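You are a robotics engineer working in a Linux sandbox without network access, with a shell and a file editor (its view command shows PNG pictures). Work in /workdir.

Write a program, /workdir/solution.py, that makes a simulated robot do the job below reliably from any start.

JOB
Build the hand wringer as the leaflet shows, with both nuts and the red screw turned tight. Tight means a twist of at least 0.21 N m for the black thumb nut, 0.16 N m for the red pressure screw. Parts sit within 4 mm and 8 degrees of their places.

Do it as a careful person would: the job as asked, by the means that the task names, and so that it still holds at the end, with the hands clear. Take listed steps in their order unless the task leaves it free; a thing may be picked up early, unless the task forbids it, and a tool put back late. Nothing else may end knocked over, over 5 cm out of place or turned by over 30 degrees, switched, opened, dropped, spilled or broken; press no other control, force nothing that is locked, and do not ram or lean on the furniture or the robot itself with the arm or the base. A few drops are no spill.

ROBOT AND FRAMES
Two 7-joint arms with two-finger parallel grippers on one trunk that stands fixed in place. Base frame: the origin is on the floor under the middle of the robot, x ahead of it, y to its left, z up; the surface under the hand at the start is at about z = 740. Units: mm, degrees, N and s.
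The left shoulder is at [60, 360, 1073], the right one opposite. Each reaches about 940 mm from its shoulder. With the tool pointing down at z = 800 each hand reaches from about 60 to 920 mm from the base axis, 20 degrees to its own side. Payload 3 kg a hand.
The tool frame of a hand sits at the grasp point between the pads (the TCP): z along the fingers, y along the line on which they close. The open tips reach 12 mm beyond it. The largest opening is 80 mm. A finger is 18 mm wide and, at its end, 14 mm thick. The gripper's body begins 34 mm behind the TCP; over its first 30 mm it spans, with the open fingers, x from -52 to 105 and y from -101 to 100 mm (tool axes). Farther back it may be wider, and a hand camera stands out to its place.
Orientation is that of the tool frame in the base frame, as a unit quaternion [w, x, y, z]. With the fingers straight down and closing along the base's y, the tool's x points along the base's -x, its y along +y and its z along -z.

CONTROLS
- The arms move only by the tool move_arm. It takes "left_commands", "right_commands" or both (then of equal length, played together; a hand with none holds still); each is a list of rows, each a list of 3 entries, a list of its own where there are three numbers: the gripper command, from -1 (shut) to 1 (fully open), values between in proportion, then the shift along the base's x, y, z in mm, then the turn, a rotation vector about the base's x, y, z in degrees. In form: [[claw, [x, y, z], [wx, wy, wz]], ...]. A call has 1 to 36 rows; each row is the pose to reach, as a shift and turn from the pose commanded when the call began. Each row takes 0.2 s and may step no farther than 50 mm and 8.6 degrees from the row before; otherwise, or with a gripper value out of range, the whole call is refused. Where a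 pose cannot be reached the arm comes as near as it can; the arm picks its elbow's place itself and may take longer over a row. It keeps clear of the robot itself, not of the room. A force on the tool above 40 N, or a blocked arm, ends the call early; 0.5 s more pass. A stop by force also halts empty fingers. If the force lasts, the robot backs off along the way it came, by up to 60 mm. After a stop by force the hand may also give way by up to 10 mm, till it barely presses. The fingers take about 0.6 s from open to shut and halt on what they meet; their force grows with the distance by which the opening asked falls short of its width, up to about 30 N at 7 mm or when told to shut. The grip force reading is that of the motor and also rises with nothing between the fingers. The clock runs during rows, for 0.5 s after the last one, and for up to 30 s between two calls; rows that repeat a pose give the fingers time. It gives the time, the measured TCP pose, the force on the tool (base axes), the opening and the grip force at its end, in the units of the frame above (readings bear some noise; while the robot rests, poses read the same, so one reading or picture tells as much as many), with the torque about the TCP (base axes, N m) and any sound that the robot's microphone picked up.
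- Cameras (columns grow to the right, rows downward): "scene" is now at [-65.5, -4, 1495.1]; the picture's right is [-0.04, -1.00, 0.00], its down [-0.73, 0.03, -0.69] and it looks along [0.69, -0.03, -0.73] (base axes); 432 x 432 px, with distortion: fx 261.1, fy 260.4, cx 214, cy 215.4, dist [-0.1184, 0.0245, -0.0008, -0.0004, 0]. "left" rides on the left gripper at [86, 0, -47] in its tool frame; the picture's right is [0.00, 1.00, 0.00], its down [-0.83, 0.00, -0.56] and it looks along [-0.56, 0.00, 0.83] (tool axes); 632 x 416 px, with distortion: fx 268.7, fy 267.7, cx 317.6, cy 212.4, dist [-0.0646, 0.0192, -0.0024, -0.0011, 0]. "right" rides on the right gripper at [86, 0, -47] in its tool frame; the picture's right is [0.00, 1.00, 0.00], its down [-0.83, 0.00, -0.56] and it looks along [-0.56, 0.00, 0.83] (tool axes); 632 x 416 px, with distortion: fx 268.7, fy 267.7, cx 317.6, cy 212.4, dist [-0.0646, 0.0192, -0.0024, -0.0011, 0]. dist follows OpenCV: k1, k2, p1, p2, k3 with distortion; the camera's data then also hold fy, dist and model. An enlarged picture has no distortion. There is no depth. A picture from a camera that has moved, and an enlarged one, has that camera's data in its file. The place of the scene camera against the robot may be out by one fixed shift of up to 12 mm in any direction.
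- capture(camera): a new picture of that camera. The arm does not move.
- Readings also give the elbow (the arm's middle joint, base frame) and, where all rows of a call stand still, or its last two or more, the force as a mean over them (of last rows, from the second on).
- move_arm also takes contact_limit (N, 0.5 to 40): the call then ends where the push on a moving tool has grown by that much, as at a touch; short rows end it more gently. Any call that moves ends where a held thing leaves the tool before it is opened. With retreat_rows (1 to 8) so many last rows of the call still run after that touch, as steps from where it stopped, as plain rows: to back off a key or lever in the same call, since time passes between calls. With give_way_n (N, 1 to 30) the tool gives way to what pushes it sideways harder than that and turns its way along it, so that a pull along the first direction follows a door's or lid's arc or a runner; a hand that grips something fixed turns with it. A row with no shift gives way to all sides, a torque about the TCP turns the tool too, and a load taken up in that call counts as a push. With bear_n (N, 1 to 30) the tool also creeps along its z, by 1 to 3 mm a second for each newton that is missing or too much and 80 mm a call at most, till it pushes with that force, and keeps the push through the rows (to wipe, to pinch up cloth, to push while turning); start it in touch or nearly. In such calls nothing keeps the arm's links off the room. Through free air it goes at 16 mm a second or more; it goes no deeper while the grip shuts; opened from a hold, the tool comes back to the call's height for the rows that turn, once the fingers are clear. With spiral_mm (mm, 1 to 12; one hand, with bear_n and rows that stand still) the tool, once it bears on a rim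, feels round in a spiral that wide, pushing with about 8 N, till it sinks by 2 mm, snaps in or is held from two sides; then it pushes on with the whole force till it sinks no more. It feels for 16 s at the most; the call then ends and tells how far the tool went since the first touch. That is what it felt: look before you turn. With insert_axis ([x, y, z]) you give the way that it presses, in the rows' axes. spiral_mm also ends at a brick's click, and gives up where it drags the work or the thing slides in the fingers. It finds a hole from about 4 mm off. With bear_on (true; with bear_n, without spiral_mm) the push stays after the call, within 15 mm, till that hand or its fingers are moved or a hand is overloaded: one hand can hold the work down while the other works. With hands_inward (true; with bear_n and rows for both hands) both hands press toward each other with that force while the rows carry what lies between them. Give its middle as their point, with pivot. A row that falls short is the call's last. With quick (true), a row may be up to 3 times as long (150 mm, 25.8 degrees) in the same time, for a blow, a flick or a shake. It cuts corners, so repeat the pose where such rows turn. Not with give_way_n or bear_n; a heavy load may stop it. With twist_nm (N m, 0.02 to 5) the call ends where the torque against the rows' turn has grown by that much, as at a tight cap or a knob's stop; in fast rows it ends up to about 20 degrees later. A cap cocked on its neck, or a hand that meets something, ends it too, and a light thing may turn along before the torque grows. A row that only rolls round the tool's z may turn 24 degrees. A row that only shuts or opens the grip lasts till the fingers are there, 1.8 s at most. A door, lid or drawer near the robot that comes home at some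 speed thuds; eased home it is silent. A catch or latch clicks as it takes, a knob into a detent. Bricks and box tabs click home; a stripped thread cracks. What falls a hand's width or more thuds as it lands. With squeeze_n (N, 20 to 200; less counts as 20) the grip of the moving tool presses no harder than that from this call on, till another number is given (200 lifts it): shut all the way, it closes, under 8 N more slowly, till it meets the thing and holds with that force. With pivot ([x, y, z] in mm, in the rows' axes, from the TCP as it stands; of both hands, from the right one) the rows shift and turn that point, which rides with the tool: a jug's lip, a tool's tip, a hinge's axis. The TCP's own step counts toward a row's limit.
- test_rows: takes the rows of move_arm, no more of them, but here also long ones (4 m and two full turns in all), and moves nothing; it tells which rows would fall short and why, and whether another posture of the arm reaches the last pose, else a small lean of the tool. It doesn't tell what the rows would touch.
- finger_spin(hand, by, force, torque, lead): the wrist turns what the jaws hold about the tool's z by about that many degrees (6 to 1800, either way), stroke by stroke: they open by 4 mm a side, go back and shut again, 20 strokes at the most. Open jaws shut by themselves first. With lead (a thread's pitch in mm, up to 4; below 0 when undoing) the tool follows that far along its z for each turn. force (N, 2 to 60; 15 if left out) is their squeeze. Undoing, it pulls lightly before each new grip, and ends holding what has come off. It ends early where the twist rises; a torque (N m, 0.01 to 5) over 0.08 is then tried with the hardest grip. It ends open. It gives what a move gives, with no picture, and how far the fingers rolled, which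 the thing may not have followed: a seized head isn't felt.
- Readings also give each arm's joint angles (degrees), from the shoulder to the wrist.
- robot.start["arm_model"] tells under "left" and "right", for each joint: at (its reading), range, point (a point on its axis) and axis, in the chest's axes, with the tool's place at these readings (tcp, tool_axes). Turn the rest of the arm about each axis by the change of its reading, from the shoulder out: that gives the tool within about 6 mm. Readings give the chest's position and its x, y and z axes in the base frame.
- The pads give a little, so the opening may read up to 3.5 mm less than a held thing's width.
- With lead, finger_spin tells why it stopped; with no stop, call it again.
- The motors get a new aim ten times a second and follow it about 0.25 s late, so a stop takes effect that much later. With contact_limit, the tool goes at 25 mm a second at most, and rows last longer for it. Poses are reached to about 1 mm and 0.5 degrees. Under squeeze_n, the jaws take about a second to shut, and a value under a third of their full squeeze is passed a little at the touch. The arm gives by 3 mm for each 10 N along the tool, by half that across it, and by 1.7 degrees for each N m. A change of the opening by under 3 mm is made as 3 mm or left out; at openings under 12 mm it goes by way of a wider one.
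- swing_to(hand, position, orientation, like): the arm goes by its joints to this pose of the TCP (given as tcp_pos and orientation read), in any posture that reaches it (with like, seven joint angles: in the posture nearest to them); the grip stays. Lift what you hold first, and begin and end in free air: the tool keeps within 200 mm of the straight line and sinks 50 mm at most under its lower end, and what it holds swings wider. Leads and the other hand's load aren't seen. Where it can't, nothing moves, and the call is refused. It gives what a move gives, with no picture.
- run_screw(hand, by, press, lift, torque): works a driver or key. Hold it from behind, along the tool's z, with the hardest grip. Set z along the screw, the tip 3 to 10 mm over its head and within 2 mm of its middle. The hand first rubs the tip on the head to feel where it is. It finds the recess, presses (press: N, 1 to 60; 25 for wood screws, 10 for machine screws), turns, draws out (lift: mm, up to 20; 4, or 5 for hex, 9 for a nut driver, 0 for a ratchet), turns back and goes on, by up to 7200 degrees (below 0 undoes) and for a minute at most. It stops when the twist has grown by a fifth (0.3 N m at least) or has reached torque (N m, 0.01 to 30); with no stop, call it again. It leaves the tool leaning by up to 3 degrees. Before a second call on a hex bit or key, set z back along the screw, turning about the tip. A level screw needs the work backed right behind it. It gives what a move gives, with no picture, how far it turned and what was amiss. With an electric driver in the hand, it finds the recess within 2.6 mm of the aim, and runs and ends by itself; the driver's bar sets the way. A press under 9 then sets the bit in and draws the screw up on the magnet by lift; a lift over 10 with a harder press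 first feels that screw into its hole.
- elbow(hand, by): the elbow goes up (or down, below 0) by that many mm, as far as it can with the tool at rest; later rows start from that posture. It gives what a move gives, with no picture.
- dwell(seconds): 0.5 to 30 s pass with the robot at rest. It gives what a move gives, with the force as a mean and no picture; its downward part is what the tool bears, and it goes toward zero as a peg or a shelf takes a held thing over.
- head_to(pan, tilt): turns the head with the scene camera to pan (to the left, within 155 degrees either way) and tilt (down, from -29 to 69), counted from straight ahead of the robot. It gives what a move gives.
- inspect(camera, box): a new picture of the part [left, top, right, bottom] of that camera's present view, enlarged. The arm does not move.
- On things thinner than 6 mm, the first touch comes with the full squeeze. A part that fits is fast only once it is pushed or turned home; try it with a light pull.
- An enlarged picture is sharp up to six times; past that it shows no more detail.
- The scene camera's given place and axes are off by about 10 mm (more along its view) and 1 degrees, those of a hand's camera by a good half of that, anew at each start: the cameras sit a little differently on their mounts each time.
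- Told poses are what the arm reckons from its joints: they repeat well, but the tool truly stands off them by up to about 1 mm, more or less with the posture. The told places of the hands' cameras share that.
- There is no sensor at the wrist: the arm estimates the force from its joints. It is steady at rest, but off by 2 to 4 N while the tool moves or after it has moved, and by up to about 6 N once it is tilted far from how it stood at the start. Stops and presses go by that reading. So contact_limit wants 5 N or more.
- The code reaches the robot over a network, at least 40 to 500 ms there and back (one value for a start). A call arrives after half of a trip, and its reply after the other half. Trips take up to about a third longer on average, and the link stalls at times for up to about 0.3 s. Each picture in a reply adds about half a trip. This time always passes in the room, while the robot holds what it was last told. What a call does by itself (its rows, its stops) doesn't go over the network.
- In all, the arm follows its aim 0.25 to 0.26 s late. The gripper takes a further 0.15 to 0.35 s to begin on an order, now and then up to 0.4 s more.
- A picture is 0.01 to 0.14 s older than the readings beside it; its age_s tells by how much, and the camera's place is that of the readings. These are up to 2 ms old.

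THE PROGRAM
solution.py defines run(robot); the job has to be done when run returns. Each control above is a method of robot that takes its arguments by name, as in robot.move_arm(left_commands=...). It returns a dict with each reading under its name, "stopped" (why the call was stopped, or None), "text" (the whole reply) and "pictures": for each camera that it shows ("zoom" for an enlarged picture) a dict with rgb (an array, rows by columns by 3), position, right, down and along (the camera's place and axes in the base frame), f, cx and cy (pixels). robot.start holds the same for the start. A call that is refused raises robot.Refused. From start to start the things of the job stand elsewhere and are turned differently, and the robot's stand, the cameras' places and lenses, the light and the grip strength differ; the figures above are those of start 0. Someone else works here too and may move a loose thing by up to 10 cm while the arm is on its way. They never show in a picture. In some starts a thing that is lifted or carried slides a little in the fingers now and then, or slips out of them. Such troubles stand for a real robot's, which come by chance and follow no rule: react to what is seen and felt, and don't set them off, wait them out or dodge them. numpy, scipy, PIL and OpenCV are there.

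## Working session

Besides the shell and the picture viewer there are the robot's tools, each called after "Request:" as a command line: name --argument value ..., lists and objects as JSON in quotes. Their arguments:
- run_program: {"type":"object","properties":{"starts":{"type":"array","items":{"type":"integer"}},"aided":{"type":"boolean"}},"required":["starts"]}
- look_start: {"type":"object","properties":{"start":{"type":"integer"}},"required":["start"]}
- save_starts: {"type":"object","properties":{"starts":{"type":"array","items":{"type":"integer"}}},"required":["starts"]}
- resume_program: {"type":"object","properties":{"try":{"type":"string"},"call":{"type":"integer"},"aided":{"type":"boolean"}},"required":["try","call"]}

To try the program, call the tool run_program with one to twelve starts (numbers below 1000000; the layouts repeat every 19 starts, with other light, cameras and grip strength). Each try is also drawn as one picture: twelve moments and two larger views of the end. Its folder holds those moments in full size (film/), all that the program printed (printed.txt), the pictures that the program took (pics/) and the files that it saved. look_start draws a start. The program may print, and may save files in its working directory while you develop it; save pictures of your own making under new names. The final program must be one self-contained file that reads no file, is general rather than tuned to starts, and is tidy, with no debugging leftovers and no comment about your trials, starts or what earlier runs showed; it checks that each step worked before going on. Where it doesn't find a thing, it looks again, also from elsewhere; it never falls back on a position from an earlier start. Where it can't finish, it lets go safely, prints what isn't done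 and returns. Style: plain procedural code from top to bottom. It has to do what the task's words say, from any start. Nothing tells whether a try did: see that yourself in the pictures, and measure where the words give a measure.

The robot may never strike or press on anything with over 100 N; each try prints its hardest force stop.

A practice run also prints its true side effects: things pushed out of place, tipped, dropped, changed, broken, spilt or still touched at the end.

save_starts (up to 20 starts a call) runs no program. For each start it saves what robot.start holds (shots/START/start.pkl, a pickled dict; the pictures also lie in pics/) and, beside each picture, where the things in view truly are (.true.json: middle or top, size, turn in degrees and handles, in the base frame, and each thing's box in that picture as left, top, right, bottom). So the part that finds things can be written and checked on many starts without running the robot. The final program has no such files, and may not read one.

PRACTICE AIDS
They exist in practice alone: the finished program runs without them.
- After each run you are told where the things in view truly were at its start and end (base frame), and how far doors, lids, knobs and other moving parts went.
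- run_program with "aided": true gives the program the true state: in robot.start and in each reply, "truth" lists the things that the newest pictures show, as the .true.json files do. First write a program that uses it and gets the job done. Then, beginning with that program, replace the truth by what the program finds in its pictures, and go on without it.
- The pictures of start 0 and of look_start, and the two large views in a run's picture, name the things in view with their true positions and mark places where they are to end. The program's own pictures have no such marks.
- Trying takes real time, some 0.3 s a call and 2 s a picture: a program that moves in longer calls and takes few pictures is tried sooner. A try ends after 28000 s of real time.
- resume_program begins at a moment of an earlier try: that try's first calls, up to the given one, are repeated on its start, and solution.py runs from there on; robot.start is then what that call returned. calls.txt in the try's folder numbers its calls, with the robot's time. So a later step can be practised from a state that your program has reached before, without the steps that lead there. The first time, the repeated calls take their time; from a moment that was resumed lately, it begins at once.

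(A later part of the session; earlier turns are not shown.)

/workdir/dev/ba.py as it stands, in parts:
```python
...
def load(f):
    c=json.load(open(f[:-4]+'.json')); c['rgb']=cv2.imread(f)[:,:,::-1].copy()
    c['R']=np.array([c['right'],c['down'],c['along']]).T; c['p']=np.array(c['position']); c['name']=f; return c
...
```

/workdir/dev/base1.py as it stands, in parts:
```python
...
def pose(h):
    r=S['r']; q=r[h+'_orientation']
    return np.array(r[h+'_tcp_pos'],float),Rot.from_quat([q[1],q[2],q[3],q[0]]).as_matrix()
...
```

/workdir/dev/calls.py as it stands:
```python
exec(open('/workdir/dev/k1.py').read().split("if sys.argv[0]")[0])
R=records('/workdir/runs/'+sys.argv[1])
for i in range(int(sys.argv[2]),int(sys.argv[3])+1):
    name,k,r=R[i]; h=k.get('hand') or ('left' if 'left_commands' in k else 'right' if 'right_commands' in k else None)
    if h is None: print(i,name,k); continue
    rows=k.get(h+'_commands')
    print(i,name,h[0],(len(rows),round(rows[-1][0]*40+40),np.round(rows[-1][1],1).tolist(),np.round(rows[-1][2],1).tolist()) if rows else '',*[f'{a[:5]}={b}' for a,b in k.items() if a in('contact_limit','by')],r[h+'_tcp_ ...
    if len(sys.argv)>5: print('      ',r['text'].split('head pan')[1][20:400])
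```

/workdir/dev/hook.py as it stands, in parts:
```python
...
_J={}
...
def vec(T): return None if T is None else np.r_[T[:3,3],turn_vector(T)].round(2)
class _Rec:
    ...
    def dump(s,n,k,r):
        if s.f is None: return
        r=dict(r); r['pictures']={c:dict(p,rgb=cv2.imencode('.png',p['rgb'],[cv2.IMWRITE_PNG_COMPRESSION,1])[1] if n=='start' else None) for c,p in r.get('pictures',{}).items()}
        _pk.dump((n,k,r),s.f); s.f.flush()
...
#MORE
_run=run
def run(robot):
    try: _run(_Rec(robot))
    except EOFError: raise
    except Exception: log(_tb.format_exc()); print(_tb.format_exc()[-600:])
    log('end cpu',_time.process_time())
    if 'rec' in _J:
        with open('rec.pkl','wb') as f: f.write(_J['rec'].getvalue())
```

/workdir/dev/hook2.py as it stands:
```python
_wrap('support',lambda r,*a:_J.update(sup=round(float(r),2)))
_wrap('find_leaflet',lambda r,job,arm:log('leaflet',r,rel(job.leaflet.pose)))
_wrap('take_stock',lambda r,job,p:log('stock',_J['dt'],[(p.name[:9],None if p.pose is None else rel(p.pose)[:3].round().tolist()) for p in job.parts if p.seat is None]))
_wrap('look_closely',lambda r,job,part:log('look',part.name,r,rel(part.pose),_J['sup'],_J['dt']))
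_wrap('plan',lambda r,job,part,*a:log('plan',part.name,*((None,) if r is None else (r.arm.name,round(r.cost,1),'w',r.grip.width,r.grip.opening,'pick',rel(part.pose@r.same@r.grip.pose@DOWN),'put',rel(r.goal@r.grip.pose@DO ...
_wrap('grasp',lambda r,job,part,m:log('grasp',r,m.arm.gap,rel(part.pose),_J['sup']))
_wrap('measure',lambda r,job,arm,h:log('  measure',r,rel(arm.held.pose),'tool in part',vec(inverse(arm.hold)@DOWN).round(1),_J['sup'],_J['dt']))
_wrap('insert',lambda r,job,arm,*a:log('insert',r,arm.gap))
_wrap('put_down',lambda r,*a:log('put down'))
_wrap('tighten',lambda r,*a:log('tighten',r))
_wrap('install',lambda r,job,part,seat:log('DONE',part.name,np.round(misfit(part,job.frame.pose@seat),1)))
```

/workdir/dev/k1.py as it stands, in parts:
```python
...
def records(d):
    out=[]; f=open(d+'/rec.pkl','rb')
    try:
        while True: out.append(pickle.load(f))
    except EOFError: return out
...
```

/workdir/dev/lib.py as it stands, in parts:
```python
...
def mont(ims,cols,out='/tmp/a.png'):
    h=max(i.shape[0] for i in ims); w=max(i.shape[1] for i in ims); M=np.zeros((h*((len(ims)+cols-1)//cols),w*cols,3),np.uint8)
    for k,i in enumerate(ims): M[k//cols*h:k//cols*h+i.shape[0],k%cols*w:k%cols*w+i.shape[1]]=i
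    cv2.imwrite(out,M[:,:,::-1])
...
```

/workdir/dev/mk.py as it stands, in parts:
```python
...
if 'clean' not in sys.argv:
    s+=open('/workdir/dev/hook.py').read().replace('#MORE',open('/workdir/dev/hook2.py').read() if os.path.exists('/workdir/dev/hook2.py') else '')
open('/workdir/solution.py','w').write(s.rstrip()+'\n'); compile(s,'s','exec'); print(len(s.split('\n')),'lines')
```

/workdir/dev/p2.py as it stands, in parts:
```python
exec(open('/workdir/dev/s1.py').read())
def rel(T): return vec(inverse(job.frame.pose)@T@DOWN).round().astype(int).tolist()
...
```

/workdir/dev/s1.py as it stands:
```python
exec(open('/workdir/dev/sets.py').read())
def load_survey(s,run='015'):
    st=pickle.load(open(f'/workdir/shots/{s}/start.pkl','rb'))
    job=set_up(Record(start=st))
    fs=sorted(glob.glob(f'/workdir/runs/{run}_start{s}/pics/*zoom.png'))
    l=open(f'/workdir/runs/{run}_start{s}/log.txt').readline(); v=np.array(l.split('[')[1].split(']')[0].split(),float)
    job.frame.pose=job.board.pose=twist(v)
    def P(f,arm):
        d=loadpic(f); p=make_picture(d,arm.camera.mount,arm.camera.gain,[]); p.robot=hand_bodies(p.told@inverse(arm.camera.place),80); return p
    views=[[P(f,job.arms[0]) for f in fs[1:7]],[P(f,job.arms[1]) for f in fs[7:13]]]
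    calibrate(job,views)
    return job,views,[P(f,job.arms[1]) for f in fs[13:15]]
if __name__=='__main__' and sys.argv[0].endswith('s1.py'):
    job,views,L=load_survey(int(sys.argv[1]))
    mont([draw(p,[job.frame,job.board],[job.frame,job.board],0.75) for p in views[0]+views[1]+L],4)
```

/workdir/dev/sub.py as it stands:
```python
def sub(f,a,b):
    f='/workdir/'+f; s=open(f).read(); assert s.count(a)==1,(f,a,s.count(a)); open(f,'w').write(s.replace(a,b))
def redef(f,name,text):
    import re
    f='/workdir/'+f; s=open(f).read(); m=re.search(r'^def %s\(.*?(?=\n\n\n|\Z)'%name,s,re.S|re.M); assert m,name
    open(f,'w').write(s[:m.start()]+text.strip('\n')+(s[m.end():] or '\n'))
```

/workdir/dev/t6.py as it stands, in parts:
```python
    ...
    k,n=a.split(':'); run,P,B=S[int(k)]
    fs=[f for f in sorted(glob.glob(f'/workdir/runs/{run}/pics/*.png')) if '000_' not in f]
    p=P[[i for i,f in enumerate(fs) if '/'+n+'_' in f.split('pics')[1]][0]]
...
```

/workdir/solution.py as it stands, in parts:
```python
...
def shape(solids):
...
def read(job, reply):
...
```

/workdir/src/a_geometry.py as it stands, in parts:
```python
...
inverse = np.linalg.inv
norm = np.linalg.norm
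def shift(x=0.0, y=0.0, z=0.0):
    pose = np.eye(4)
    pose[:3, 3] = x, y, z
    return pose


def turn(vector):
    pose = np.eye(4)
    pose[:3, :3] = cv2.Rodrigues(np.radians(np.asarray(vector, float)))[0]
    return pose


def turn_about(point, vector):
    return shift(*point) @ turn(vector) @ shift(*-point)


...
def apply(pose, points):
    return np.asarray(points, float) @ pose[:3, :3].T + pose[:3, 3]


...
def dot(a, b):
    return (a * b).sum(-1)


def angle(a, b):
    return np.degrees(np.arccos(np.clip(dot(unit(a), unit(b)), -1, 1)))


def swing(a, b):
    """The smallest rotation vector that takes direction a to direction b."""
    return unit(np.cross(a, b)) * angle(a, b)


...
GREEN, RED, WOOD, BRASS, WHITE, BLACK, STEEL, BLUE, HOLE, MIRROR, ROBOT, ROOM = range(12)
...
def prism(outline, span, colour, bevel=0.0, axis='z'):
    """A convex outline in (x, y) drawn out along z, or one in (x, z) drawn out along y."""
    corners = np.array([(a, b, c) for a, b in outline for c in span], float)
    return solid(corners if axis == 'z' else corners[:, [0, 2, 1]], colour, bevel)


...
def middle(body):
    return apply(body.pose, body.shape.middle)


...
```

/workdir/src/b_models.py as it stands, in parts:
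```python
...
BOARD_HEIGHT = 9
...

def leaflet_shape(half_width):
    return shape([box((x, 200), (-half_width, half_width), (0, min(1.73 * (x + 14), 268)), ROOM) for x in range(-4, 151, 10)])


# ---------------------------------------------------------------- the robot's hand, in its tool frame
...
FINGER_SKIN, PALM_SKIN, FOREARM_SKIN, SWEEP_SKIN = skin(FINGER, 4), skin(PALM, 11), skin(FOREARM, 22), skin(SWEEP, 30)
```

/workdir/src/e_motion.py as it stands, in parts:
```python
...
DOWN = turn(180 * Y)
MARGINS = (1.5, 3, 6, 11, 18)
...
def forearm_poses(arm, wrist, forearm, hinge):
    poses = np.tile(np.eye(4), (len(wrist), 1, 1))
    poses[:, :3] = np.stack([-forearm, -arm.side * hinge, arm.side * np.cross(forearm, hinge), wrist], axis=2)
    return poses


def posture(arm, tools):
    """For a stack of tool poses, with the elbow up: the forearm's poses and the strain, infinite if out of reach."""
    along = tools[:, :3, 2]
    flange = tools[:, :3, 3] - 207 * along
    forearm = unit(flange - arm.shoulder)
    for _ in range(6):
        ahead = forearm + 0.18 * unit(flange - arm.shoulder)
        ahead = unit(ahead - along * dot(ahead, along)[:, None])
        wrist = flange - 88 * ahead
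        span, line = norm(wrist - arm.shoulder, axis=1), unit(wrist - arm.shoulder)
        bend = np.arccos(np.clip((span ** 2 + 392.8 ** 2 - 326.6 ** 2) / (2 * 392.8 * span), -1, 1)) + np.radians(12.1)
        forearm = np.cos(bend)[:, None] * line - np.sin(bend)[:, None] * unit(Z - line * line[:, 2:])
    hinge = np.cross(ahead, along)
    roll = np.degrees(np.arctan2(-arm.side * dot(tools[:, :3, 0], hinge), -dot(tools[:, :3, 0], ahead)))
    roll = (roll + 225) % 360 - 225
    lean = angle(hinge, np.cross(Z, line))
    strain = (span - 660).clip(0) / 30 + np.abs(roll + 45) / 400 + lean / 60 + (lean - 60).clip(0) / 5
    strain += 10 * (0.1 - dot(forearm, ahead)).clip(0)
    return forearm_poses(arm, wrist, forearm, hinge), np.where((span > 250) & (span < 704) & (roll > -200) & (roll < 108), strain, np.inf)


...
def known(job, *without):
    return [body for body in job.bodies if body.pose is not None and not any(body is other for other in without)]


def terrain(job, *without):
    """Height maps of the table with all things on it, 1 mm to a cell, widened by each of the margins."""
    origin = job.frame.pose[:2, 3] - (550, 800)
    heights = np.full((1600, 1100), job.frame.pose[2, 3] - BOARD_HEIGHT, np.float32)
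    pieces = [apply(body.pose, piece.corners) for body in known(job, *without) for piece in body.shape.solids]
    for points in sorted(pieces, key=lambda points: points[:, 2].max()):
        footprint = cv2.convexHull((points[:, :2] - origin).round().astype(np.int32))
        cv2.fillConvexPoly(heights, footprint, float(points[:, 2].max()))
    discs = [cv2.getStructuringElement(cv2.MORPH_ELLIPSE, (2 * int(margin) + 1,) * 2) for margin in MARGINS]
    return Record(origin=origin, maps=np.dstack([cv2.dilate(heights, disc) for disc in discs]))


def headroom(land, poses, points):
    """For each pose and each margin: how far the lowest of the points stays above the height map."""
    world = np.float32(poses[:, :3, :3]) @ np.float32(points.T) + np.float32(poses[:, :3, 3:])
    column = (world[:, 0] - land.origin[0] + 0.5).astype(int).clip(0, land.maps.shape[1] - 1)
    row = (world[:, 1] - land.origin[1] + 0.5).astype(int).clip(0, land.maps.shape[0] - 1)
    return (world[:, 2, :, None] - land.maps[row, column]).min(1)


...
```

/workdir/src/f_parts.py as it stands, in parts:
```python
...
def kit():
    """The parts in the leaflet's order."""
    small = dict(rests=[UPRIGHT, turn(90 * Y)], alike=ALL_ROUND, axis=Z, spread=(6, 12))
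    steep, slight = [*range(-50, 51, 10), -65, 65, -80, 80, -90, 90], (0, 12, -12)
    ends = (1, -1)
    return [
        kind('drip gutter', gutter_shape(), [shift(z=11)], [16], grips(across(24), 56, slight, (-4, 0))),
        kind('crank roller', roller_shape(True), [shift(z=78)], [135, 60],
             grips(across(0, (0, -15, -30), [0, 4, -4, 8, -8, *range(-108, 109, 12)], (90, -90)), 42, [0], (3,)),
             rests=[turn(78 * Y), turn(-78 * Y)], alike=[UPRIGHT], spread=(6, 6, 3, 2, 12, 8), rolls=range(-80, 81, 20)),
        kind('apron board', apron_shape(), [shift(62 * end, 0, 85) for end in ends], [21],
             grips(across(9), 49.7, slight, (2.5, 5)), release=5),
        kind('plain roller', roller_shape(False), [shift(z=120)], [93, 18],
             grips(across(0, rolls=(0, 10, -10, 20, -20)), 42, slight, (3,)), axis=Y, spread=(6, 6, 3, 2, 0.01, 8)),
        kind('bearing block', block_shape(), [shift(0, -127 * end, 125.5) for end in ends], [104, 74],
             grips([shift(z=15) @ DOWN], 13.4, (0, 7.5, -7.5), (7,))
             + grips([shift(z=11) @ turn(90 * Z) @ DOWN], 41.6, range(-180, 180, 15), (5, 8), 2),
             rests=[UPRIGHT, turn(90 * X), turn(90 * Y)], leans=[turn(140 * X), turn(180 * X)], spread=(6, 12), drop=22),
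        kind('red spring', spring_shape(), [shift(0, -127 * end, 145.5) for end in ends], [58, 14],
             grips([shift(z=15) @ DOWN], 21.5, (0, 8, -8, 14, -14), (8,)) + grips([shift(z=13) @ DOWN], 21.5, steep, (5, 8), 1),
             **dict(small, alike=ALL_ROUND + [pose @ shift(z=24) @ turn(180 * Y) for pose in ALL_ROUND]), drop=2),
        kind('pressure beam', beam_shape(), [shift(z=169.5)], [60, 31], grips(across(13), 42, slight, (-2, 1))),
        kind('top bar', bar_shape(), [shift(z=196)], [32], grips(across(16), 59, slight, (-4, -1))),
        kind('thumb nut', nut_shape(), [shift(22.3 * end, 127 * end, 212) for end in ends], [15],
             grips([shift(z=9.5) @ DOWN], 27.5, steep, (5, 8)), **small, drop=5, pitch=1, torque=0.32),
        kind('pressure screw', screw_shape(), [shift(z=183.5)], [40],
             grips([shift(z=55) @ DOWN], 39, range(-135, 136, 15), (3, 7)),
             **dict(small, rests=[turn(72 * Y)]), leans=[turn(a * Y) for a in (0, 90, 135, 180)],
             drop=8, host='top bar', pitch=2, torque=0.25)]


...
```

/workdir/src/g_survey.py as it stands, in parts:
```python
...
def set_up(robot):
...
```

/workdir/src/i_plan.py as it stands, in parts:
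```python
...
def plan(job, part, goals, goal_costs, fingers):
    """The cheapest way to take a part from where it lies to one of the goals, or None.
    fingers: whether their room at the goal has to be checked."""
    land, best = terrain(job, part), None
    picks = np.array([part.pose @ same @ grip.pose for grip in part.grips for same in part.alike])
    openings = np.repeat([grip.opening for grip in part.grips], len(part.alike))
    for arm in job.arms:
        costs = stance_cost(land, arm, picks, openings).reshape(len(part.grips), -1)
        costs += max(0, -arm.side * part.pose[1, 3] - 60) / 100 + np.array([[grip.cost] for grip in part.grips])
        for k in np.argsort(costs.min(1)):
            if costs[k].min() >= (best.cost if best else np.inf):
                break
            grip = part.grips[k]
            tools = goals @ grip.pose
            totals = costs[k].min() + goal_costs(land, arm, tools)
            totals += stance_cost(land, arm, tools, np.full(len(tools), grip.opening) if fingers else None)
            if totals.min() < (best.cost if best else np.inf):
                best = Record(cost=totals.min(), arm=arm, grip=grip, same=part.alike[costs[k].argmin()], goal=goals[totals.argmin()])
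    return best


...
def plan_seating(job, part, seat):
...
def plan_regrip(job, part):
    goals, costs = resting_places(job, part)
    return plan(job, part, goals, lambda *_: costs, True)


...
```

```bash
cd /workdir && L(){ sed 's/  */ /g' runs/$1/log.txt | cut -c1-170; }; L 019_start12 | awk '($1>815 && $1<860)||($1>1104 && $1<1200)'; python3 dev/calls.py 019_start12 436 443;  python3 dev/calls.py 019_start12 564 570; ls runs/019_start12/pics | wc -l; ls runs/019_start12/pics | head -5; ls runs/019_start12 runs/019_start12/film
```

```text
 828.9 #414 grasp True 21.3 [ 85.5 224.9 1. -0. 0.1 -138.4] 0.96
 839.6 #419 measure True [ 1.4 -126.1 235.6 0.5 -7.2 0.4] tool in part [ 4.1 -0.8 22.8 -0.6 21. -0.1] 0.88 0.2
 843.2 #422 measure True [ 0.6 -127.2 203.6 0.2 2.2 0.2] tool in part [ 2.4 -0.5 23. -0.8 19.1 -0. ] 0.96 0.3
 845.3 #425 measure True [ -0.5 -126.8 203.4 -0.4 0.2 0.1] tool in part [ 3. -0.7 23.2 -0.7 18.8 0. ] 0.96 0.3
 847.5 #428 measure True [ 0.2 -127.3 203.2 0.1 -0.2 0.2] tool in part [ 3. -0.5 22.9 -0.6 19.2 0.1] 0.92 0.3
 852.5 #431 measure True [ -0.8 -126.9 160.8 0.2 -2.1 0.1] tool in part [ 4.3 -0.8 21.9 -0.8 21.1 0. ] 0.72 0.3
 854.6 #434 measure True [ 0.8 -126.9 159.2 0.2 -1.6 0.1] tool in part [ 4.3 -0.6 22. -0.8 22.4 0. ] 0.77 0.2
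 856.6 #437 measure True [ 0.2 -127.2 159.8 -0.5 0. 0.1] tool in part [ 4. -1.1 22.1 -0.7 22.5 0. ] 0.71 0.2
 859.5 #440 measure True [ 2.1 -126.7 147.7 0.4 -1.9 0.1] tool in part [ 3.3 -1.1 22.9 -1.2 24.2 -0. ] 0.8 0.2
 859.5 #440 insert True 21.3
1104.9 #543 look red spring True [-195.5 199.1 1. 0. 0.1 -62.3] 0.81 1.3
1104.9 #543 plan red spring left 2.7 w 21.5 35.5 pick [-194.7 198.3 23.9 3.3 7.6 -47.2] put [ -1.1 127. 170.4 -12.6 0. 179.6] 1.4
1122.3 #549 grasp True 21.3 [-195.6 200. 1. 0. 0.1 -46.7] 0.97
1133.7 #555 measure True [ 0.5 126. 231.9 -4.4 1. 179.8] tool in part [ 0.7 -0.8 24.5 -0.6 4.9 -0.2] 0.74 0.5
1137.3 #558 measure True [ 1.4 126.8 202.6 1.1 -2.3 -180. ] tool in part [ 1.2 -0.5 25. -1.9 4.8 -0.4] 0.81 0.3
1139.3 #561 measure True [ 0.2 127. 203.8 -0. -0.6 -179.9] tool in part [ 1.5 -0.5 24.4 -2.7 4.6 -0.6] 0.82 0.3
1144.3 #564 measure True [ 0.4 126.8 160.3 -0.5 -1.4 -179.8] tool in part [ 1.8 0.5 23.8 -3.1 5. -0.6] 0.62 0.5
1147.5 #567 measure True [ 2.1 127.1 148. 0.3 0.4 -179.8] tool in part [ 3.5 0.5 22.6 -3.1 4.3 -0.6] 0.79 0.4
1147.5 #567 insert True 21.3
1164.1 #574 look red spring True [ -1.3 127. 146.6 -8.8 -4.2 -176.6] 0.78 1.7
1164.1 #574 plan red spring left 9.4 w 21.5 35.5 pick [ -0.6 127.1 169.4 9.6 3.8 -146.6] put [ 1.9 126.5 170.3 1.8 13.9 -14.9] 1.2
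1183.2 #580 grasp True 21.3 [ -0.5 126.8 146.6 -8.3 -1.5 -146.8] 0.99
1184.6 #581 move_arm left [515.1, 75.4, 916.5] F [-6.2, -3.6, 0.9] o 21.7 stopped in row 3 (left hand): the force on the tool changed by as much as was asked; the command
1199.4 #588 look red spring True [ -2.7 128. 146.2 -9.1 -2.2 -145.4] 0.88 1.1
1199.4 #588 plan red spring left 6.8 w 21.5 35.5 pick [ -1.4 129.6 169. -3.4 7.2 169.5] put [ -1.1 127. 170.4 -12.6 0. 179.6] 0.8
436 inspect {'camera': 'left', 'box': [183, 247, 440, 416]}
437 inspect {'camera': 'scene', 'box': [219, 170, 291, 242]}
438 move_arm l (5, 0, [-0.2, -0.0, -13.3], [0.5, -0.0, 0.0]) conta=7 [520.1, -177.9, 918.1]  [-0.5, -0.4, 3.2] 21.3 
439 inspect {'camera': 'left', 'box': [185, 247, 441, 416]}
440 inspect {'camera': 'scene', 'box': [218, 172, 290, 244]}
441 move_arm l (1, 33, [0.0, 0.0, 0.0], [-0.0, -0.0, 0.0]) [520.2, -178.0, 918.0]  [1.1, -1.4, 2.9] 33.1 
442 move_arm l (7, 33, [-0.0, 0.4, 55.0], [-0.0, 0.0, -0.0]) [519.7, -177.1, 971.3]  [-0.7, -0.7, -1.2] 33.1 
443 move_arm l (15, 80, [-7.3, 5.5, 38.2], [-8.0, -14.8, -59.8]) [512.1, -172.2, 1009.0]  [-0.2, -1.4, -1.1] 80.2 
564 inspect {'camera': 'scene', 'box': [156, 170, 228, 242]}
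565 move_arm l (5, 0, [-0.5, -0.2, -13.8], [0.9, -0.3, 0.0]) conta=7 [514.1, 76.6, 917.8]  [0.9, 0.2, 0.3] 21.3 
566 inspect {'camera': 'left', 'box': [167, 230, 450, 416]}
567 inspect {'camera': 'scene', 'box': [156, 173, 228, 245]}
568 move_arm l (1, 33, [0.0, 0.0, 0.0], [-0.0, -0.0, 0.0]) [514.0, 76.4, 917.9]  [0.4, -1.2, 0.9] 33.4 
569 move_arm l (7, 33, [-0.0, -3.2, 54.9], [0.0, -0.0, -0.0]) [513.4, 73.3, 972.4]  [0.5, -0.7, -0.2] 33.4 
570 move_arm l (12, 80, [5.3, 9.0, 36.9], [-2.4, -2.8, 60.3]) [518.6, 82.8, 1009.0]  [-0.5, -1.9, -0.9] 79.8 
480
000_left.json
000_left.png
000_right.json
000_right.png
000_scene.json
runs/019_start12:
calls.txt
film
film.png
log.txt
pics
printed.txt
rec.pkl
solution.py

runs/019_start12/film:
00_0s.png
01_32s.png
02_68s.png
03_140s.png
04_204s.png
05_304s.png
06_433s.png
07_601s.png
08_828s.png
09_979s.png
10_1148s.png
11_1338s.png
```

```bash
cd /workdir && ls runs/019_start12/pics | sed -n '7,16p' | tr '\n' ' '; head -8 runs/019_start12/calls.txt | cut -c1-120
cat >> dev/hook2.py <<'EOF'
def _snap(tag,part=None,arm=None):
    job=_J['job']
    _J.setdefault('snaps',[]).append(dict(tag=tag,n=_J.get('n',0),part=next((k for k,b in enumerate(job.bodies) if b is part),None),arm=arm and arm.name,poses=[b.pose for b in job.bodies],seats=[p.seat for p in job.parts],leaf=job.leaflet.shape.high[1],
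        arms=[{k:v for k,v in vars(a).items() if k not in('camera','held','balked')}|dict(held=next((k for k,b in enumerate(job.bodies) if b is a.held),None),balked=list(a.balked)) for a in job.arms],
        cams=[(c.mount,c.gain,c.place) for c in (job.scene,job.arms[0].camera,job.arms[1].camera)]))
def _before(name,fn):
    if name not in globals(): return
    g=globals()[name]
    def f(*a,**k): fn(*a,**k); return g(*a,**k)
    globals()[name]=f
_before('measure',lambda job,arm,*a:_snap('measure',arm.held,arm))
_before('look_closely',lambda job,part,*a:_snap('look',part))
_before('grasp',lambda job,part,m:_snap('grasp',part,m.arm))
_before('plan_seating',lambda job,part,*a:_snap('plan',part))
_before('look_everywhere',lambda job,part,*a:_snap('everywhere',part))
def _save():
    with open(_J.get('dir','.')+'/snaps.pkl','wb') as f: _pk.dump(_J.get('snaps',[]),f)
EOF
python3 - <<'EOF'
exec(open('/workdir/dev/sub.py').read())
sub('dev/hook.py',"    if 'rec' in _J:\n","    _save()\n    if 'rec' in _J:\n")
EOF
cat > dev/replay.py <<'EOF'
import sys,pickle,glob,cv2,re,numpy as np,os
d='/workdir/runs/'+sys.argv[1]
R=[]; f=open(d+'/rec.pkl','rb')
try:
    while True: R.append(pickle.load(f))
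except EOFError: pass
files=[x for x in sorted(glob.glob(d+'/pics/*.png'),key=lambda x:int(os.path.basename(x).split('_')[0])) if 'zoom' in x]
class Robot:
    class Refused(Exception): pass
    def __init__(s):
        s.start=R[0][2]; s.i=0
        for p in s.start['pictures'].values(): p['rgb']=cv2.imdecode(p['rgb'],1)
    def __getattr__(s,n):
        def g(**k):
            s.i+=1
            if s.i>=len(R) or R[s.i][0]!=n: print('diverged at',s.i,n); raise EOFError
            r=R[s.i][2]
            if n=='inspect': r['pictures']['zoom']['rgb']=cv2.imread(files.pop(0))[:,:,::-1].copy()
            return r
        return g
src=open(d+'/solution.py').read()
if '_snap' not in src:
    h=open('/workdir/dev/hook2.py').read(); src=src.replace('_run=run\n',h[h.index('def _snap'):]+'_run=run\n')
G={}; exec(src,G); G['_J'].update(replay=True,logfile='/tmp/replay_%s.txt'%sys.argv[1],dir=d)
try: G['run'](Robot())
except EOFError: pass
G['_save']()
EOF
export OMP_NUM_THREADS=1; (python3 dev/replay.py 019_start12; python3 dev/replay.py 019_start0) > /tmp/r1.txt 2>&1 & (python3 dev/replay.py 019_start2; python3 dev/replay.py 019_start13) > /tmp/r2.txt 2>&1 & sleep 5; cat /tmp/r1.txt
```

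```text
005_scene.json 005_scene.png 006_zoom.json 006_zoom.png 010_zoom.json 010_zoom.png 013_zoom.json 013_zoom.png 017_zoom.json 017_zoom.png 1 2.7 s move_arm
2 5.8 s move_arm
3 7.2 s head_to
4 7.5 s capture
5 8.0 s inspect
6 13.6 s move_arm
7 14.7 s elbow
8 14.9 s inspect
```

View /workdir/runs/019_start12/film.png

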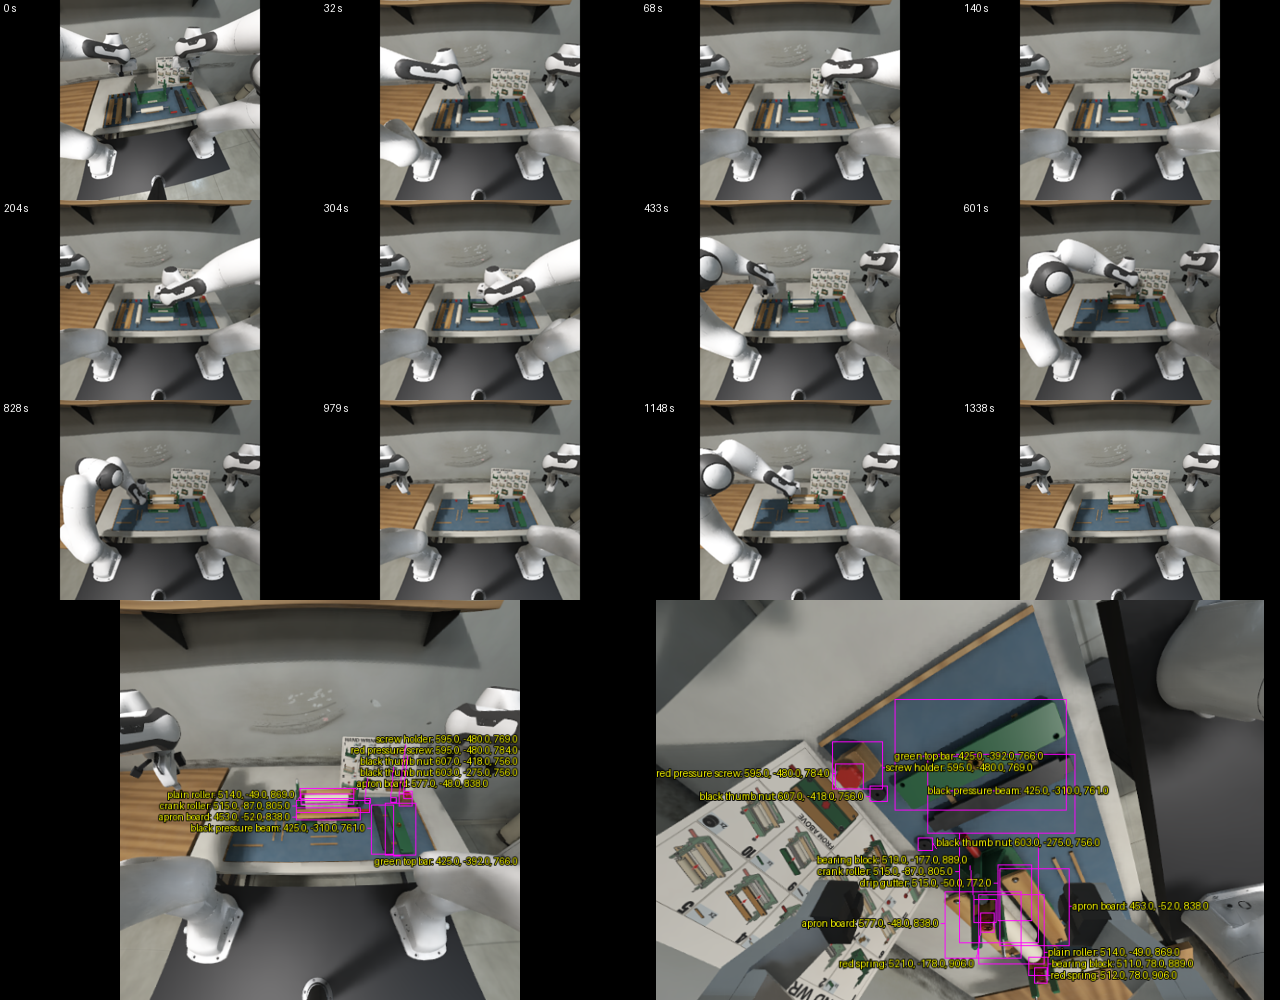

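```bash
cd /workdir && cat dev/p2.py | head -5; cat > dev/lay.py <<'EOF'
exec(open('/workdir/dev/s1.py').read())
def load_job(s,built=11):
    job=set_up(Record(start=pickle.load(open(f'/workdir/shots/{s}/start.pkl','rb'))))
    for b,p in zip(job.bodies,pickle.load(open(f'/workdir/dev/data/poses{s}.pkl','rb'))): b.pose=p
    job.leaflet.shape=leaflet_shape(235)
    seats=[x for sort in job.kit for x in sort.seats]
    for p,x in list(zip(job.parts,seats))[:built]: p.pose=job.frame.pose@x; p.seat=x
    for part in job.parts:
        if angle(part.pose[:3,2],Z)<11 and part.shape.high[1]<50: part.pose=turn_about(middle(part),swing(part.pose[:3,2],Z))@part.pose
    return job
COL=np.array([(0,140,0),(220,0,0),(200,160,100),(200,170,0),(240,240,240),(20,20,20),(150,150,160),(90,120,170),(0,0,0),(150,150,160),(255,0,255),(255,255,200)])
def top(job,extra=(),x=(-60,260),y=(-520,-100),k=1.0):
    im=np.full((int((x[1]-x[0])*k),int((y[1]-y[0])*k),3),200,np.uint8)
    P=[(apply(inverse(job.frame.pose)@b.pose,s.corners),s.colour) for b in known(job) for s in b.shape.solids]
    px=lambda p:cv2.convexHull((np.c_[y[1]-p[:,1],x[1]-p[:,0]]*k).round().astype(np.int32))
    for p,c in sorted(P,key=lambda a:a[0][:,2].max()): cv2.fillConvexPoly(im,px(p),COL[c].tolist())
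    for b in extra:
        for s in b.shape.solids: cv2.polylines(im,[px(apply(inverse(job.frame.pose)@b.pose,s.corners))],True,(255,0,255))
    return im
if sys.argv[0].endswith('lay.py'):
    ims=[]
    for s in (0,1,3,5,6,8,9,10,14,15,16,18):
        im=top(load_job(s),k=0.9); cv2.putText(im,str(s),(5,20),0,0.7,(0,0,255),2); ims.append(im)
    mont(ims,4)
EOF
mkdir -p dev/data; cp /tmp/poses*.pkl dev/data/; OMP_NUM_THREADS=1 python3 dev/lay.py; cat /tmp/r1.txt /tmp/r2.txt
```

```text
exec(open('/workdir/dev/s1.py').read())
def rel(T): return vec(inverse(job.frame.pose)@T@DOWN).round().astype(int).tolist()
ims=[]
for arg in sys.argv[1:]:
    s,name=arg.split(':'); s=int(s)
```

View /tmp/a.png

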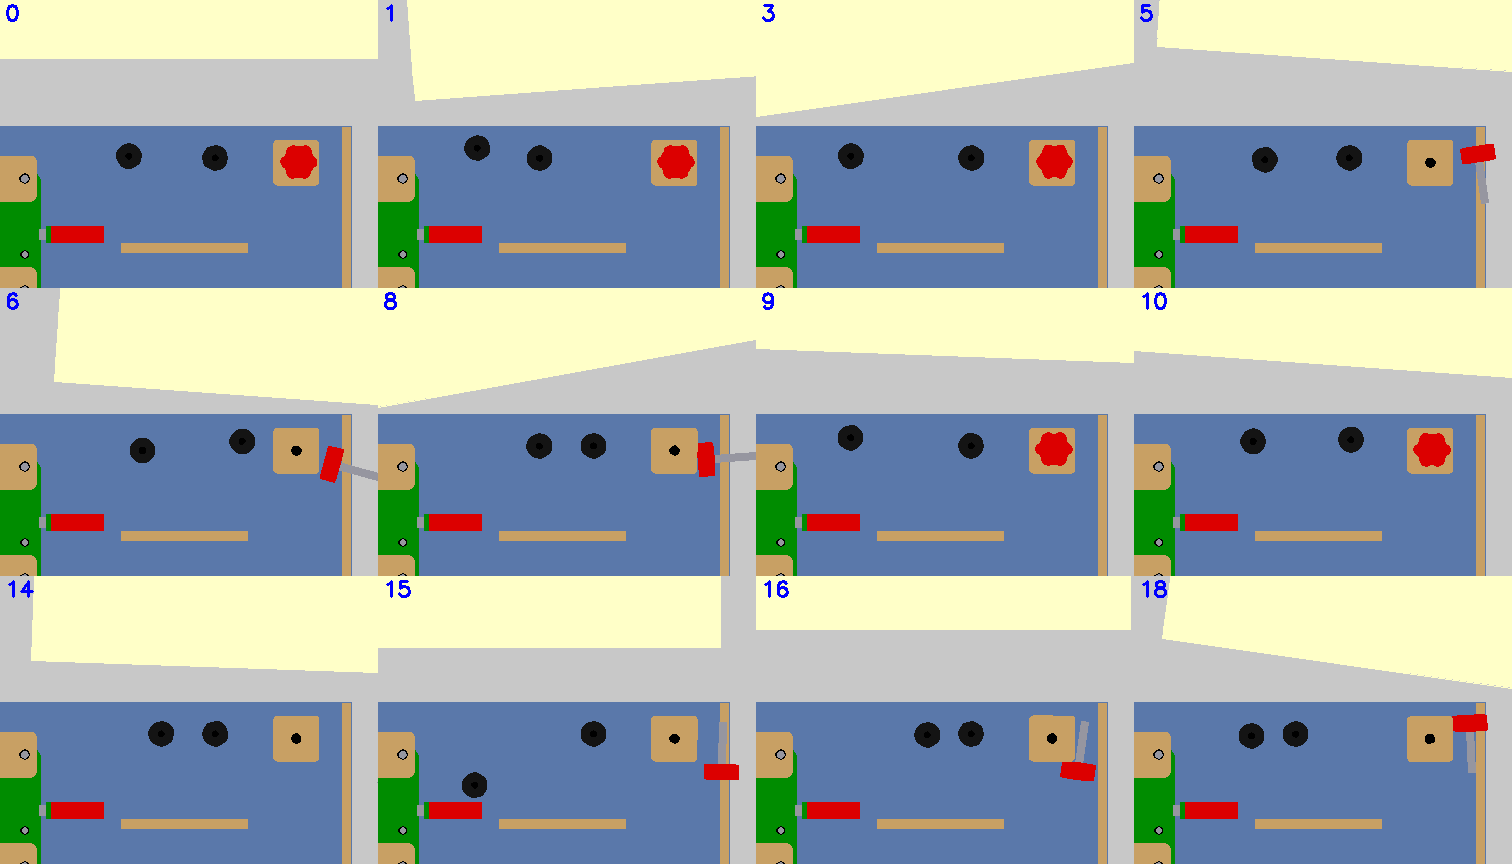

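```bash
cd /workdir && python3 - <<'EOF'
exec(open('dev/sub.py').read())
redef('src/b_models.py','leaflet_shape','''
def leaflet_shape(half_width):
    return shape([prism([(-5, 0), (150, 268), (200, 268), (200, 0)], (-half_width, half_width), ROOM, 0, 'y')])
''')
f='src/e_motion.py'
redef(f,'terrain','''
def terrain(job, *without):
    """Height maps of the table with all things on it, 1 mm to a cell, widened by each of the margins."""
    origin = job.board.pose[:2, 3] - (550, 800)
    heights = np.full((1600, 1100), job.board.pose[2, 3] - BOARD_HEIGHT, np.float32)
    for body in known(job, *without):
        pose = shift(*-origin) @ body.pose
        for piece in body.shape.solids:
            points, planes = apply(pose, piece.corners), piece.planes @ inverse(pose)
            cells = points[:, :2].round().clip(0, (1099, 1599)).astype(np.int32)
            low, size = cells.min(0), np.ptp(cells, axis=0) + 1
            footprint = cv2.fillConvexPoly(np.zeros(size[::-1], np.uint8), cv2.convexHull(cells - low), 1)
            cells, roof = np.argwhere(footprint.T) + low, planes[planes[:, 2] > 0.05]
            tops = (-(cells @ roof[:, :2].T + roof[:, 3]) / roof[:, 2]).min(1).clip(None, points[:, 2].max())
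            heights[cells[:, 1], cells[:, 0]] = np.maximum(heights[cells[:, 1], cells[:, 0]], tops)
    discs = [cv2.getStructuringElement(cv2.MORPH_ELLIPSE, (2 * int(margin) + 1,) * 2) for margin in MARGINS]
    return Record(origin=origin, maps=np.dstack([cv2.dilate(heights, disc) for disc in discs]))
''')
sub(f,"""    strain += 10 * (0.1 - dot(forearm, ahead)).clip(0)
    return forearm_poses(arm, wrist, forearm, hinge), np.where((span > 250) & (span < 704) & (roll > -200) & (roll < 108), strain, np.inf)
""","""    able = (span > 250) & (span < 704) & (roll > -200) & (roll < 108) & (lean < 100) & (dot(forearm, ahead) > 0.1)
    return forearm_poses(arm, wrist, forearm, hinge), np.where(able, strain, np.inf)
""")
f='src/f_parts.py'
redef(f,'grips','''
def grips(bases, width, tilts, depths, cost=0.0, rakes=()):
    """Ways to hold a part. Each base is a tool pose in the part's frame, which is then tilted about the line
    on which the fingers close and drawn back by a depth; the first depth is the best. Where room is short, the
    hand may come down off the middle by one of the rakes, and one finger draws the part in."""
    starts = [(7, 0), (4, 0)] + [(5, rake * side) for rake in rakes for side in (1, -1)]
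    return [Record(pose=base @ turn(tilt * Y) @ shift(z=-depth), start=base @ turn(tilt * Y) @ shift(0, rake, -depth),
                   width=width, opening=min(80, width + 2 * (play + abs(rake))),
                   cost=cost + abs(depth - depths[0]) / 3 + norm(base[:2, 3]) / 15 + (play < 7) + abs(rake) / 8)
            for base, tilt, depth, (play, rake) in product(bases, tilts, depths, starts)]
''')
sub(f,"13.4, (0, 7.5, -7.5), (7,))\n","13.4, (0, 7.5, -7.5), (7,), 0, rakes)\n             + grips([shift(z=12) @ DOWN], 13.4, range(-180, 180, 15), (5, 8), 2, rakes)\n")
sub(f,"41.6, range(-180, 180, 15), (5, 8), 2)","41.6, range(-180, 180, 15), (5, 8), 2, rakes[:1])")
sub(f,"21.5, (0, 8, -8, 14, -14), (8,)) + grips([shift(z=13) @ DOWN], 21.5, steep, (5, 8), 1),","21.5, (0, 8, -8, 14, -14), (8,))\n             + grips([shift(z=13) @ DOWN], 21.5, steep, (5, 8), 1, rakes),")
sub(f,"grips([shift(z=9.5) @ DOWN], 27.5, steep, (5, 8)), **small,","grips([shift(z=9.5) @ DOWN], 27.5, steep, (5, 8), 0, rakes)\n             + grips([shift(z=12.5) @ DOWN], 27.5, steep, (5, 8), 1.5, rakes),\n             **small,")
sub(f,"39, range(-135, 136, 15), (3, 7)),","39, range(-135, 136, 15), (3, 7), 0, rakes[:1])\n             + grips([shift(z=49) @ DOWN], 39, (75, 90, 105, -75, -90, -105), (3, 7), 2, rakes[:1])\n             + grips([shift(x, 0, 55) @ turn(90 * X) for x in (0, 6, -6, 11, -11)], 16, [0], (18,), 2, rakes),")
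sub(f,"    ends = (1, -1)\n","    ends, rakes = (1, -1), (11, 21)\n")
f='src/i_plan.py'
sub(f,"part.pose @ same @ grip.pose for grip","part.pose @ same @ grip.start for grip")
sub(f,"np.full(len(tools), grip.opening) if fingers","np.full(len(tools), grip.width + 14) if fingers")
EOF
cat > dev/p1.py <<'EOF'
exec(open('/workdir/dev/lay.py').read())
def rel(T): return vec(inverse(job.frame.pose)@T@DOWN).round().astype(int).tolist()
first=int(sys.argv[1])
for s in map(int,sys.argv[2:]):
    job=load_job(s,first); seats=[x for sort in job.kit for x in sort.seats]
    for part,seat in list(zip(job.parts,seats))[first:]:
        goal=job.frame.pose@seat
        for _ in range(4):
            t=time.time(); d=plan_seating(job,part,goal); m=d or plan_regrip(job,part)
            if len(sys.argv)==3 or not d or m.cost>7 or _:
              print(s,part.name[-6:],'direct' if d else 'RELAY',*([None] if m is None else [m.arm.name,round(m.cost,1),m.grip.width,m.grip.opening,rel(part.pose@m.same@m.grip.start),rel(m.goal@m.grip.pose)]),round(time.time()-t,1))
            if d or m is None: break
            part.pose=m.goal
        part.pose=goal; part.seat=seat
EOF
export OMP_NUM_THREADS=1; timeout 560 python3 dev/p1.py 11 0 1 3 5 6 8 9 10 14 15 16 18; cat /tmp/r1.txt /tmp/r2.txt; ls runs/019*/snaps.pkl
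```

```text
1 mb nut direct right 9.6 27.5 41.5 [99, -210, 16, 0, 30, 1] [-25, -128, 234, 43, 6, -160] 5.8
3 mb nut direct right 11.4 27.5 79.5 [85, -226, 16, 3, 30, -13] [20, 126, 234, 43, 6, -160] 4.0
5  screw RELAY right 18.4 39 71 [89, -475, 35, 28, 3, 8] [-205, 183, 28, -19, -11, -119] 3.7
5  screw direct left 5.2 39 53 [-207, 179, 24, 44, 25, -114] [1, 0, 249, -43, -6, -160] 3.3
6  screw RELAY right 16.1 39 71 [54, -465, 22, -1, -3, 75] [-184, 219, 24, 9, -16, 59] 6.5
6  screw direct left 6.0 39 53 [-183, 221, 24, -22, 38, 57] [1, 0, 249, -43, -6, -160] 4.7
8  screw direct right 15.1 39 71 [80, -460, 27, -25, 19, 91] [5, -3, 250, 76, -20, 132] 1.4
15 mb nut direct right 8.0 27.5 79.5 [10, -218, 20, 0, 0, 122] [22, 127, 237, 0, 0, 120] 6.6
15  screw direct right 19.2 39 71 [40, -473, 34, -42, -34, 163] [6, -2, 250, 83, -11, 144] 1.9
16  screw RELAY None 3.3
18  screw RELAY None 2.5ls: cannot access 'runs/019*/snaps.pkl': No such file or directory
```

```bash
cd /workdir && ps aux | grep replay | head -3; tail -n 2 /tmp/replay_* | cut -c1-150; cat > dev/p2.py <<'EOF'
exec(open('/workdir/dev/lay.py').read())
def rel(T): return vec(inverse(job.frame.pose)@T@DOWN).round().astype(int).tolist()
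for s in map(int,sys.argv[1:]):
    job=load_job(s,13); part=job.parts[13]; land=terrain(job,part); arm=job.arms[1]
    print(s,'screw',rel(part.pose@shift(z=55)@DOWN),part.pose[:3,2],'holder',rel(job.parts[14].pose@DOWN),'leaflet',rel(job.leaflet.pose@DOWN),job.frame.pose[:3,3])
    G=[(g,part.pose@same@g.start) for g in part.grips for same in part.alike]; G=[(g,T) for g,T in G if T[2,2]<-.4]
    T=np.array([t for g,t in G]); o=np.array([g.opening for g,t in G])
    fo,st=posture(arm,T); palm=headroom(land,T,PALM_SKIN)[:,1]; fa=headroom(land,fo,FOREARM_SKIN)[:,-1]
    fi=np.min([headroom(land,np.array([t@turn(a*Z)@shift(y=w/2) for t,w in zip(T,o)]),FINGER_SKIN)[:,0] for a in (0,180)],axis=0)
    sc=np.minimum(palm-3,fi-1)
    for k in np.argsort(-sc)[:7]: print('  ',G[k][0].width,o[k],rel(T[k]),'strain',st[k].round(1),'palm',palm[k].round(),'fing',fi[k].round(),'fore',fa[k].round())
EOF
OMP_NUM_THREADS=1 python3 dev/p2.py 16 18 15
```

```text
agent     4630  0.0  0.0   4320  2624 ?        S    08:51   0:00 grep replay
==> /tmp/replay_019_start12.txt <==
 875.2 #447 DONE red spring [2.5 0.1]
 881.5 #449     elbow left [38.6, 22.5, -25.4, 124.4, 25.3, 39.2, 54.5] 

==> /tmp/replay_019_start2.txt <==
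 851.1 #414 insert True 13.3
 862.1 #418     elbow left [0.3, -36.7, -17.3, 147.4, -10.9, 68.4, -69.8] 
16 screw [44, -457, 19, -118, 5, 125] [-0.99  0.14  0.06] holder [80, -428, -1, 0, 0, 0] leaflet [205, -280, -9, 0, 0, 0] [514.93   0.48 747.82]
   16 24 [44, -464, 37, 5, 0, 82] strain 0.2 palm 29.0 fing 23.0 fore 185.0
   16 68 [23, -461, 38, 5, 0, 82] strain 0.2 palm 29.0 fing 23.0 fore 186.0
   16 48 [33, -463, 38, 5, 0, 82] strain 0.2 palm 29.0 fing 23.0 fore 186.0
   16 30 [44, -464, 37, 5, 0, 82] strain 0.2 palm 29.0 fing 23.0 fore 185.0
   16 68 [65, -461, 36, 5, 0, 82] strain 0.2 palm 29.0 fing 20.0 fore 169.0
   16 48 [55, -466, 38, -5, 12, 82] strain 0.4 palm 26.0 fing 19.0 fore 166.0
   16 48 [55, -464, 36, 16, -12, 81] strain 0.6 palm 47.0 fing 19.0 fore 174.0
18 screw [97, -473, 20, -10, 92, -6] [ 1.    0.04 -0.04] holder [80, -428, -1, 0, 0, -89] leaflet [162, -364, -9, 0, 0, -8] [565.46  50.71 747.7 ]
   16 68 [76, -459, 37, -10, -6, -87] strain 0.6 palm 12.0 fing 22.0 fore 163.0
   16 68 [77, -476, 42, -21, -18, -86] strain inf palm 12.0 fing 24.0 fore 144.0
   16 68 [77, -471, 40, -21, -18, -86] strain inf palm 11.0 fing 23.0 fore 142.0
   16 68 [76, -464, 38, -10, -6, -87] strain 0.6 palm 10.0 fing 22.0 fore 163.0
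   16 68 [77, -470, 39, -10, -6, -87] strain 0.6 palm 10.0 fing 21.0 fore 164.0
   16 68 [76, -460, 35, -21, -18, -86] strain inf palm 10.0 fing 18.0 fore 139.0
   16 68 [76, -466, 37, -21, -18, -86] strain inf palm 10.0 fing 21.0 fore 141.0
15 screw [43, -481, 24, 123, -8, -127] [-1.    0.03  0.03] holder [80, -429, -1, 0, 0, 0] leaflet [185, -245, -9, 0, 0, 0] [515.73   0.3  748.17]
   16 24 [43, -485, 44, -15, 18, 88] strain 0.7 palm 29.0 fing 23.0 fore 158.0
   16 48 [32, -485, 45, -15, 18, 88] strain 0.7 palm 30.0 fing 23.0 fore 159.0
   16 68 [22, -484, 45, -15, 18, 88] strain 0.7 palm 30.0 fing 23.0 fore 160.0
   16 24 [43, -478, 45, 20, -18, 87] strain 0.8 palm 51.0 fing 23.0 fore 187.0
   16 48 [32, -478, 45, 20, -18, 87] strain 0.8 palm 51.0 fing 23.0 fore 188.0
   16 68 [22, -478, 45, 20, -18, 87] strain 0.8 palm 51.0 fing 23.0 fore 194.0
   16 24 [43, -473, 43, 8, -6, 88] strain 0.4 palm 53.0 fing 23.0 fore 184.0
```

```bash
cd /workdir; ps aux | grep -c "replay.py"; ls runs/019*/snaps.pkl; cat /tmp/r1.txt /tmp/r2.txt; python3 - <<'EOF'
exec(open('dev/sub.py').read())
sub('src/f_parts.py',"[shift(x, 0, 55) @ turn(90 * X) for x in","[shift(0, y, 55) @ turn(90 * Z) @ turn(90 * X) for y in")
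EOF
python3 dev/calls.py 019_start2 839 844; grep -h -A3 "plan top bar" runs/019_start13/log.txt | cut -c1-150; grep -A3 "#842 grasp" runs/019_start2/log.txt | cut -c1-150; OMP_NUM_THREADS=1 python3 dev/p1.py 13 16 18
```

```text
3
runs/019_start12/snaps.pkl
runs/019_start2/snaps.pkl
Stopped: the red spring would not go into its place
Not done: red spring, pressure beam, top bar, thumb nut, thumb nut, pressure screw
The wringer is built.
839 move_arm r (14, 73, [16.8, 94.1, -103.7], [-7.9, 8.9, -79.4]) [425.8, -392.0, 821.1]  [1.0, 1.7, 0.3] 72.8 
840 inspect {'camera': 'right', 'box': [26, 0, 603, 380]}
841 move_arm r (20, 73, [-0.5, -0.0, -54.9], [-0.0, -0.2, -0.1]) conta=7 [425.3, -391.8, 765.5]  [0.8, 3.3, 2.0] 72.8 
842 move_arm r (1, 0, [0.0, 0.0, 0.0], [-0.0, -0.0, -0.0]) [424.8, -391.9, 765.8]  [0.8, 1.7, 1.7] 58.9 stopped in row 1 (right hand): the force on the tool passed its limit at 50 N (the reading
843 move_arm r (7, 0, [0.0, 0.0, 55.0], [0.0, -0.0, 0.0]) [424.4, -392.3, 819.9]  [2.5, 0.9, -2.8] 58.9 
844 move_arm r (20, 0, [90.7, 343.0, 197.8], [-0.1, -0.1, 90.0]) [515.5, -48.1, 1017.8]  [0.3, -0.2, -3.1] 58.9 
1425.6 #669 plan top bar right 0.4 w 59 73 pick [ -89.7 -341.8   17.9   -0.     0.1   -0.1] put [ -0.   0. 208.   0.  -0.  90.] 0.2
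1438.5 #673 grasp True 58.9 [ -89.4 -341.8    5.9   -0.1    0.   -90.2] 0.74
1449.3 #678   measure True [ -0.    0.6 256.1   0.3   0.4  -0.1] tool in part [-0.2  0.4 13.5 -0.3 -0.3 89.9] 0.86 0.4
1453.4 #681   measure True [ -0.2   0.1 227.6  -0.2   0.7  -0.1] tool in part [-0.2  0.6 14.  -0.6 -0.6 89.9] 0.85 0.4
1736.0 #842 grasp True 58.9 [ -90.4 -342.5    6.4   -0.2   -0.   -90.1] 0.79
1744.6 #847   measure True [  0.5  -0.4 257.   -0.2   0.6  -0. ] tool in part [-0.6 -0.1 13.1 -0.1 -0.4 90. ] 0.86 0.4
1747.9 #850   measure True [ -0.4  -0.4 227.9  -0.1   0.2  -0. ] tool in part [-0.   0.1 13.8 -0.4 -0.4 89.9] 0.87 0.4
1750.1 #853   measure True [  0.1   0.1 227.7   0.4  -0.2  -0. ] tool in part [ 0.1  0.1 13.8 -0.4 -0.6 89.9] 0.86 0.4
16  screw RELAY right 16.6 16 30 [43, -469, 37, 5, 0, 82] [-204, 182, 39, 11, 19, 119] 5.5
16  screw direct left 6.3 39 53 [-215, 188, 24, 11, 23, -154] [3, 1, 248, -83, -11, -144] 3.5
18  screw RELAY right 21.8 16 68 [76, -459, 37, -10, -6, -87] [-204, 182, 39, 11, 19, 119] 2.3
18  screw direct left 7.0 39 53 [-215, 188, 24, 11, 23, -155] [2, 1, 248, -76, -20, -132] 2.7
```

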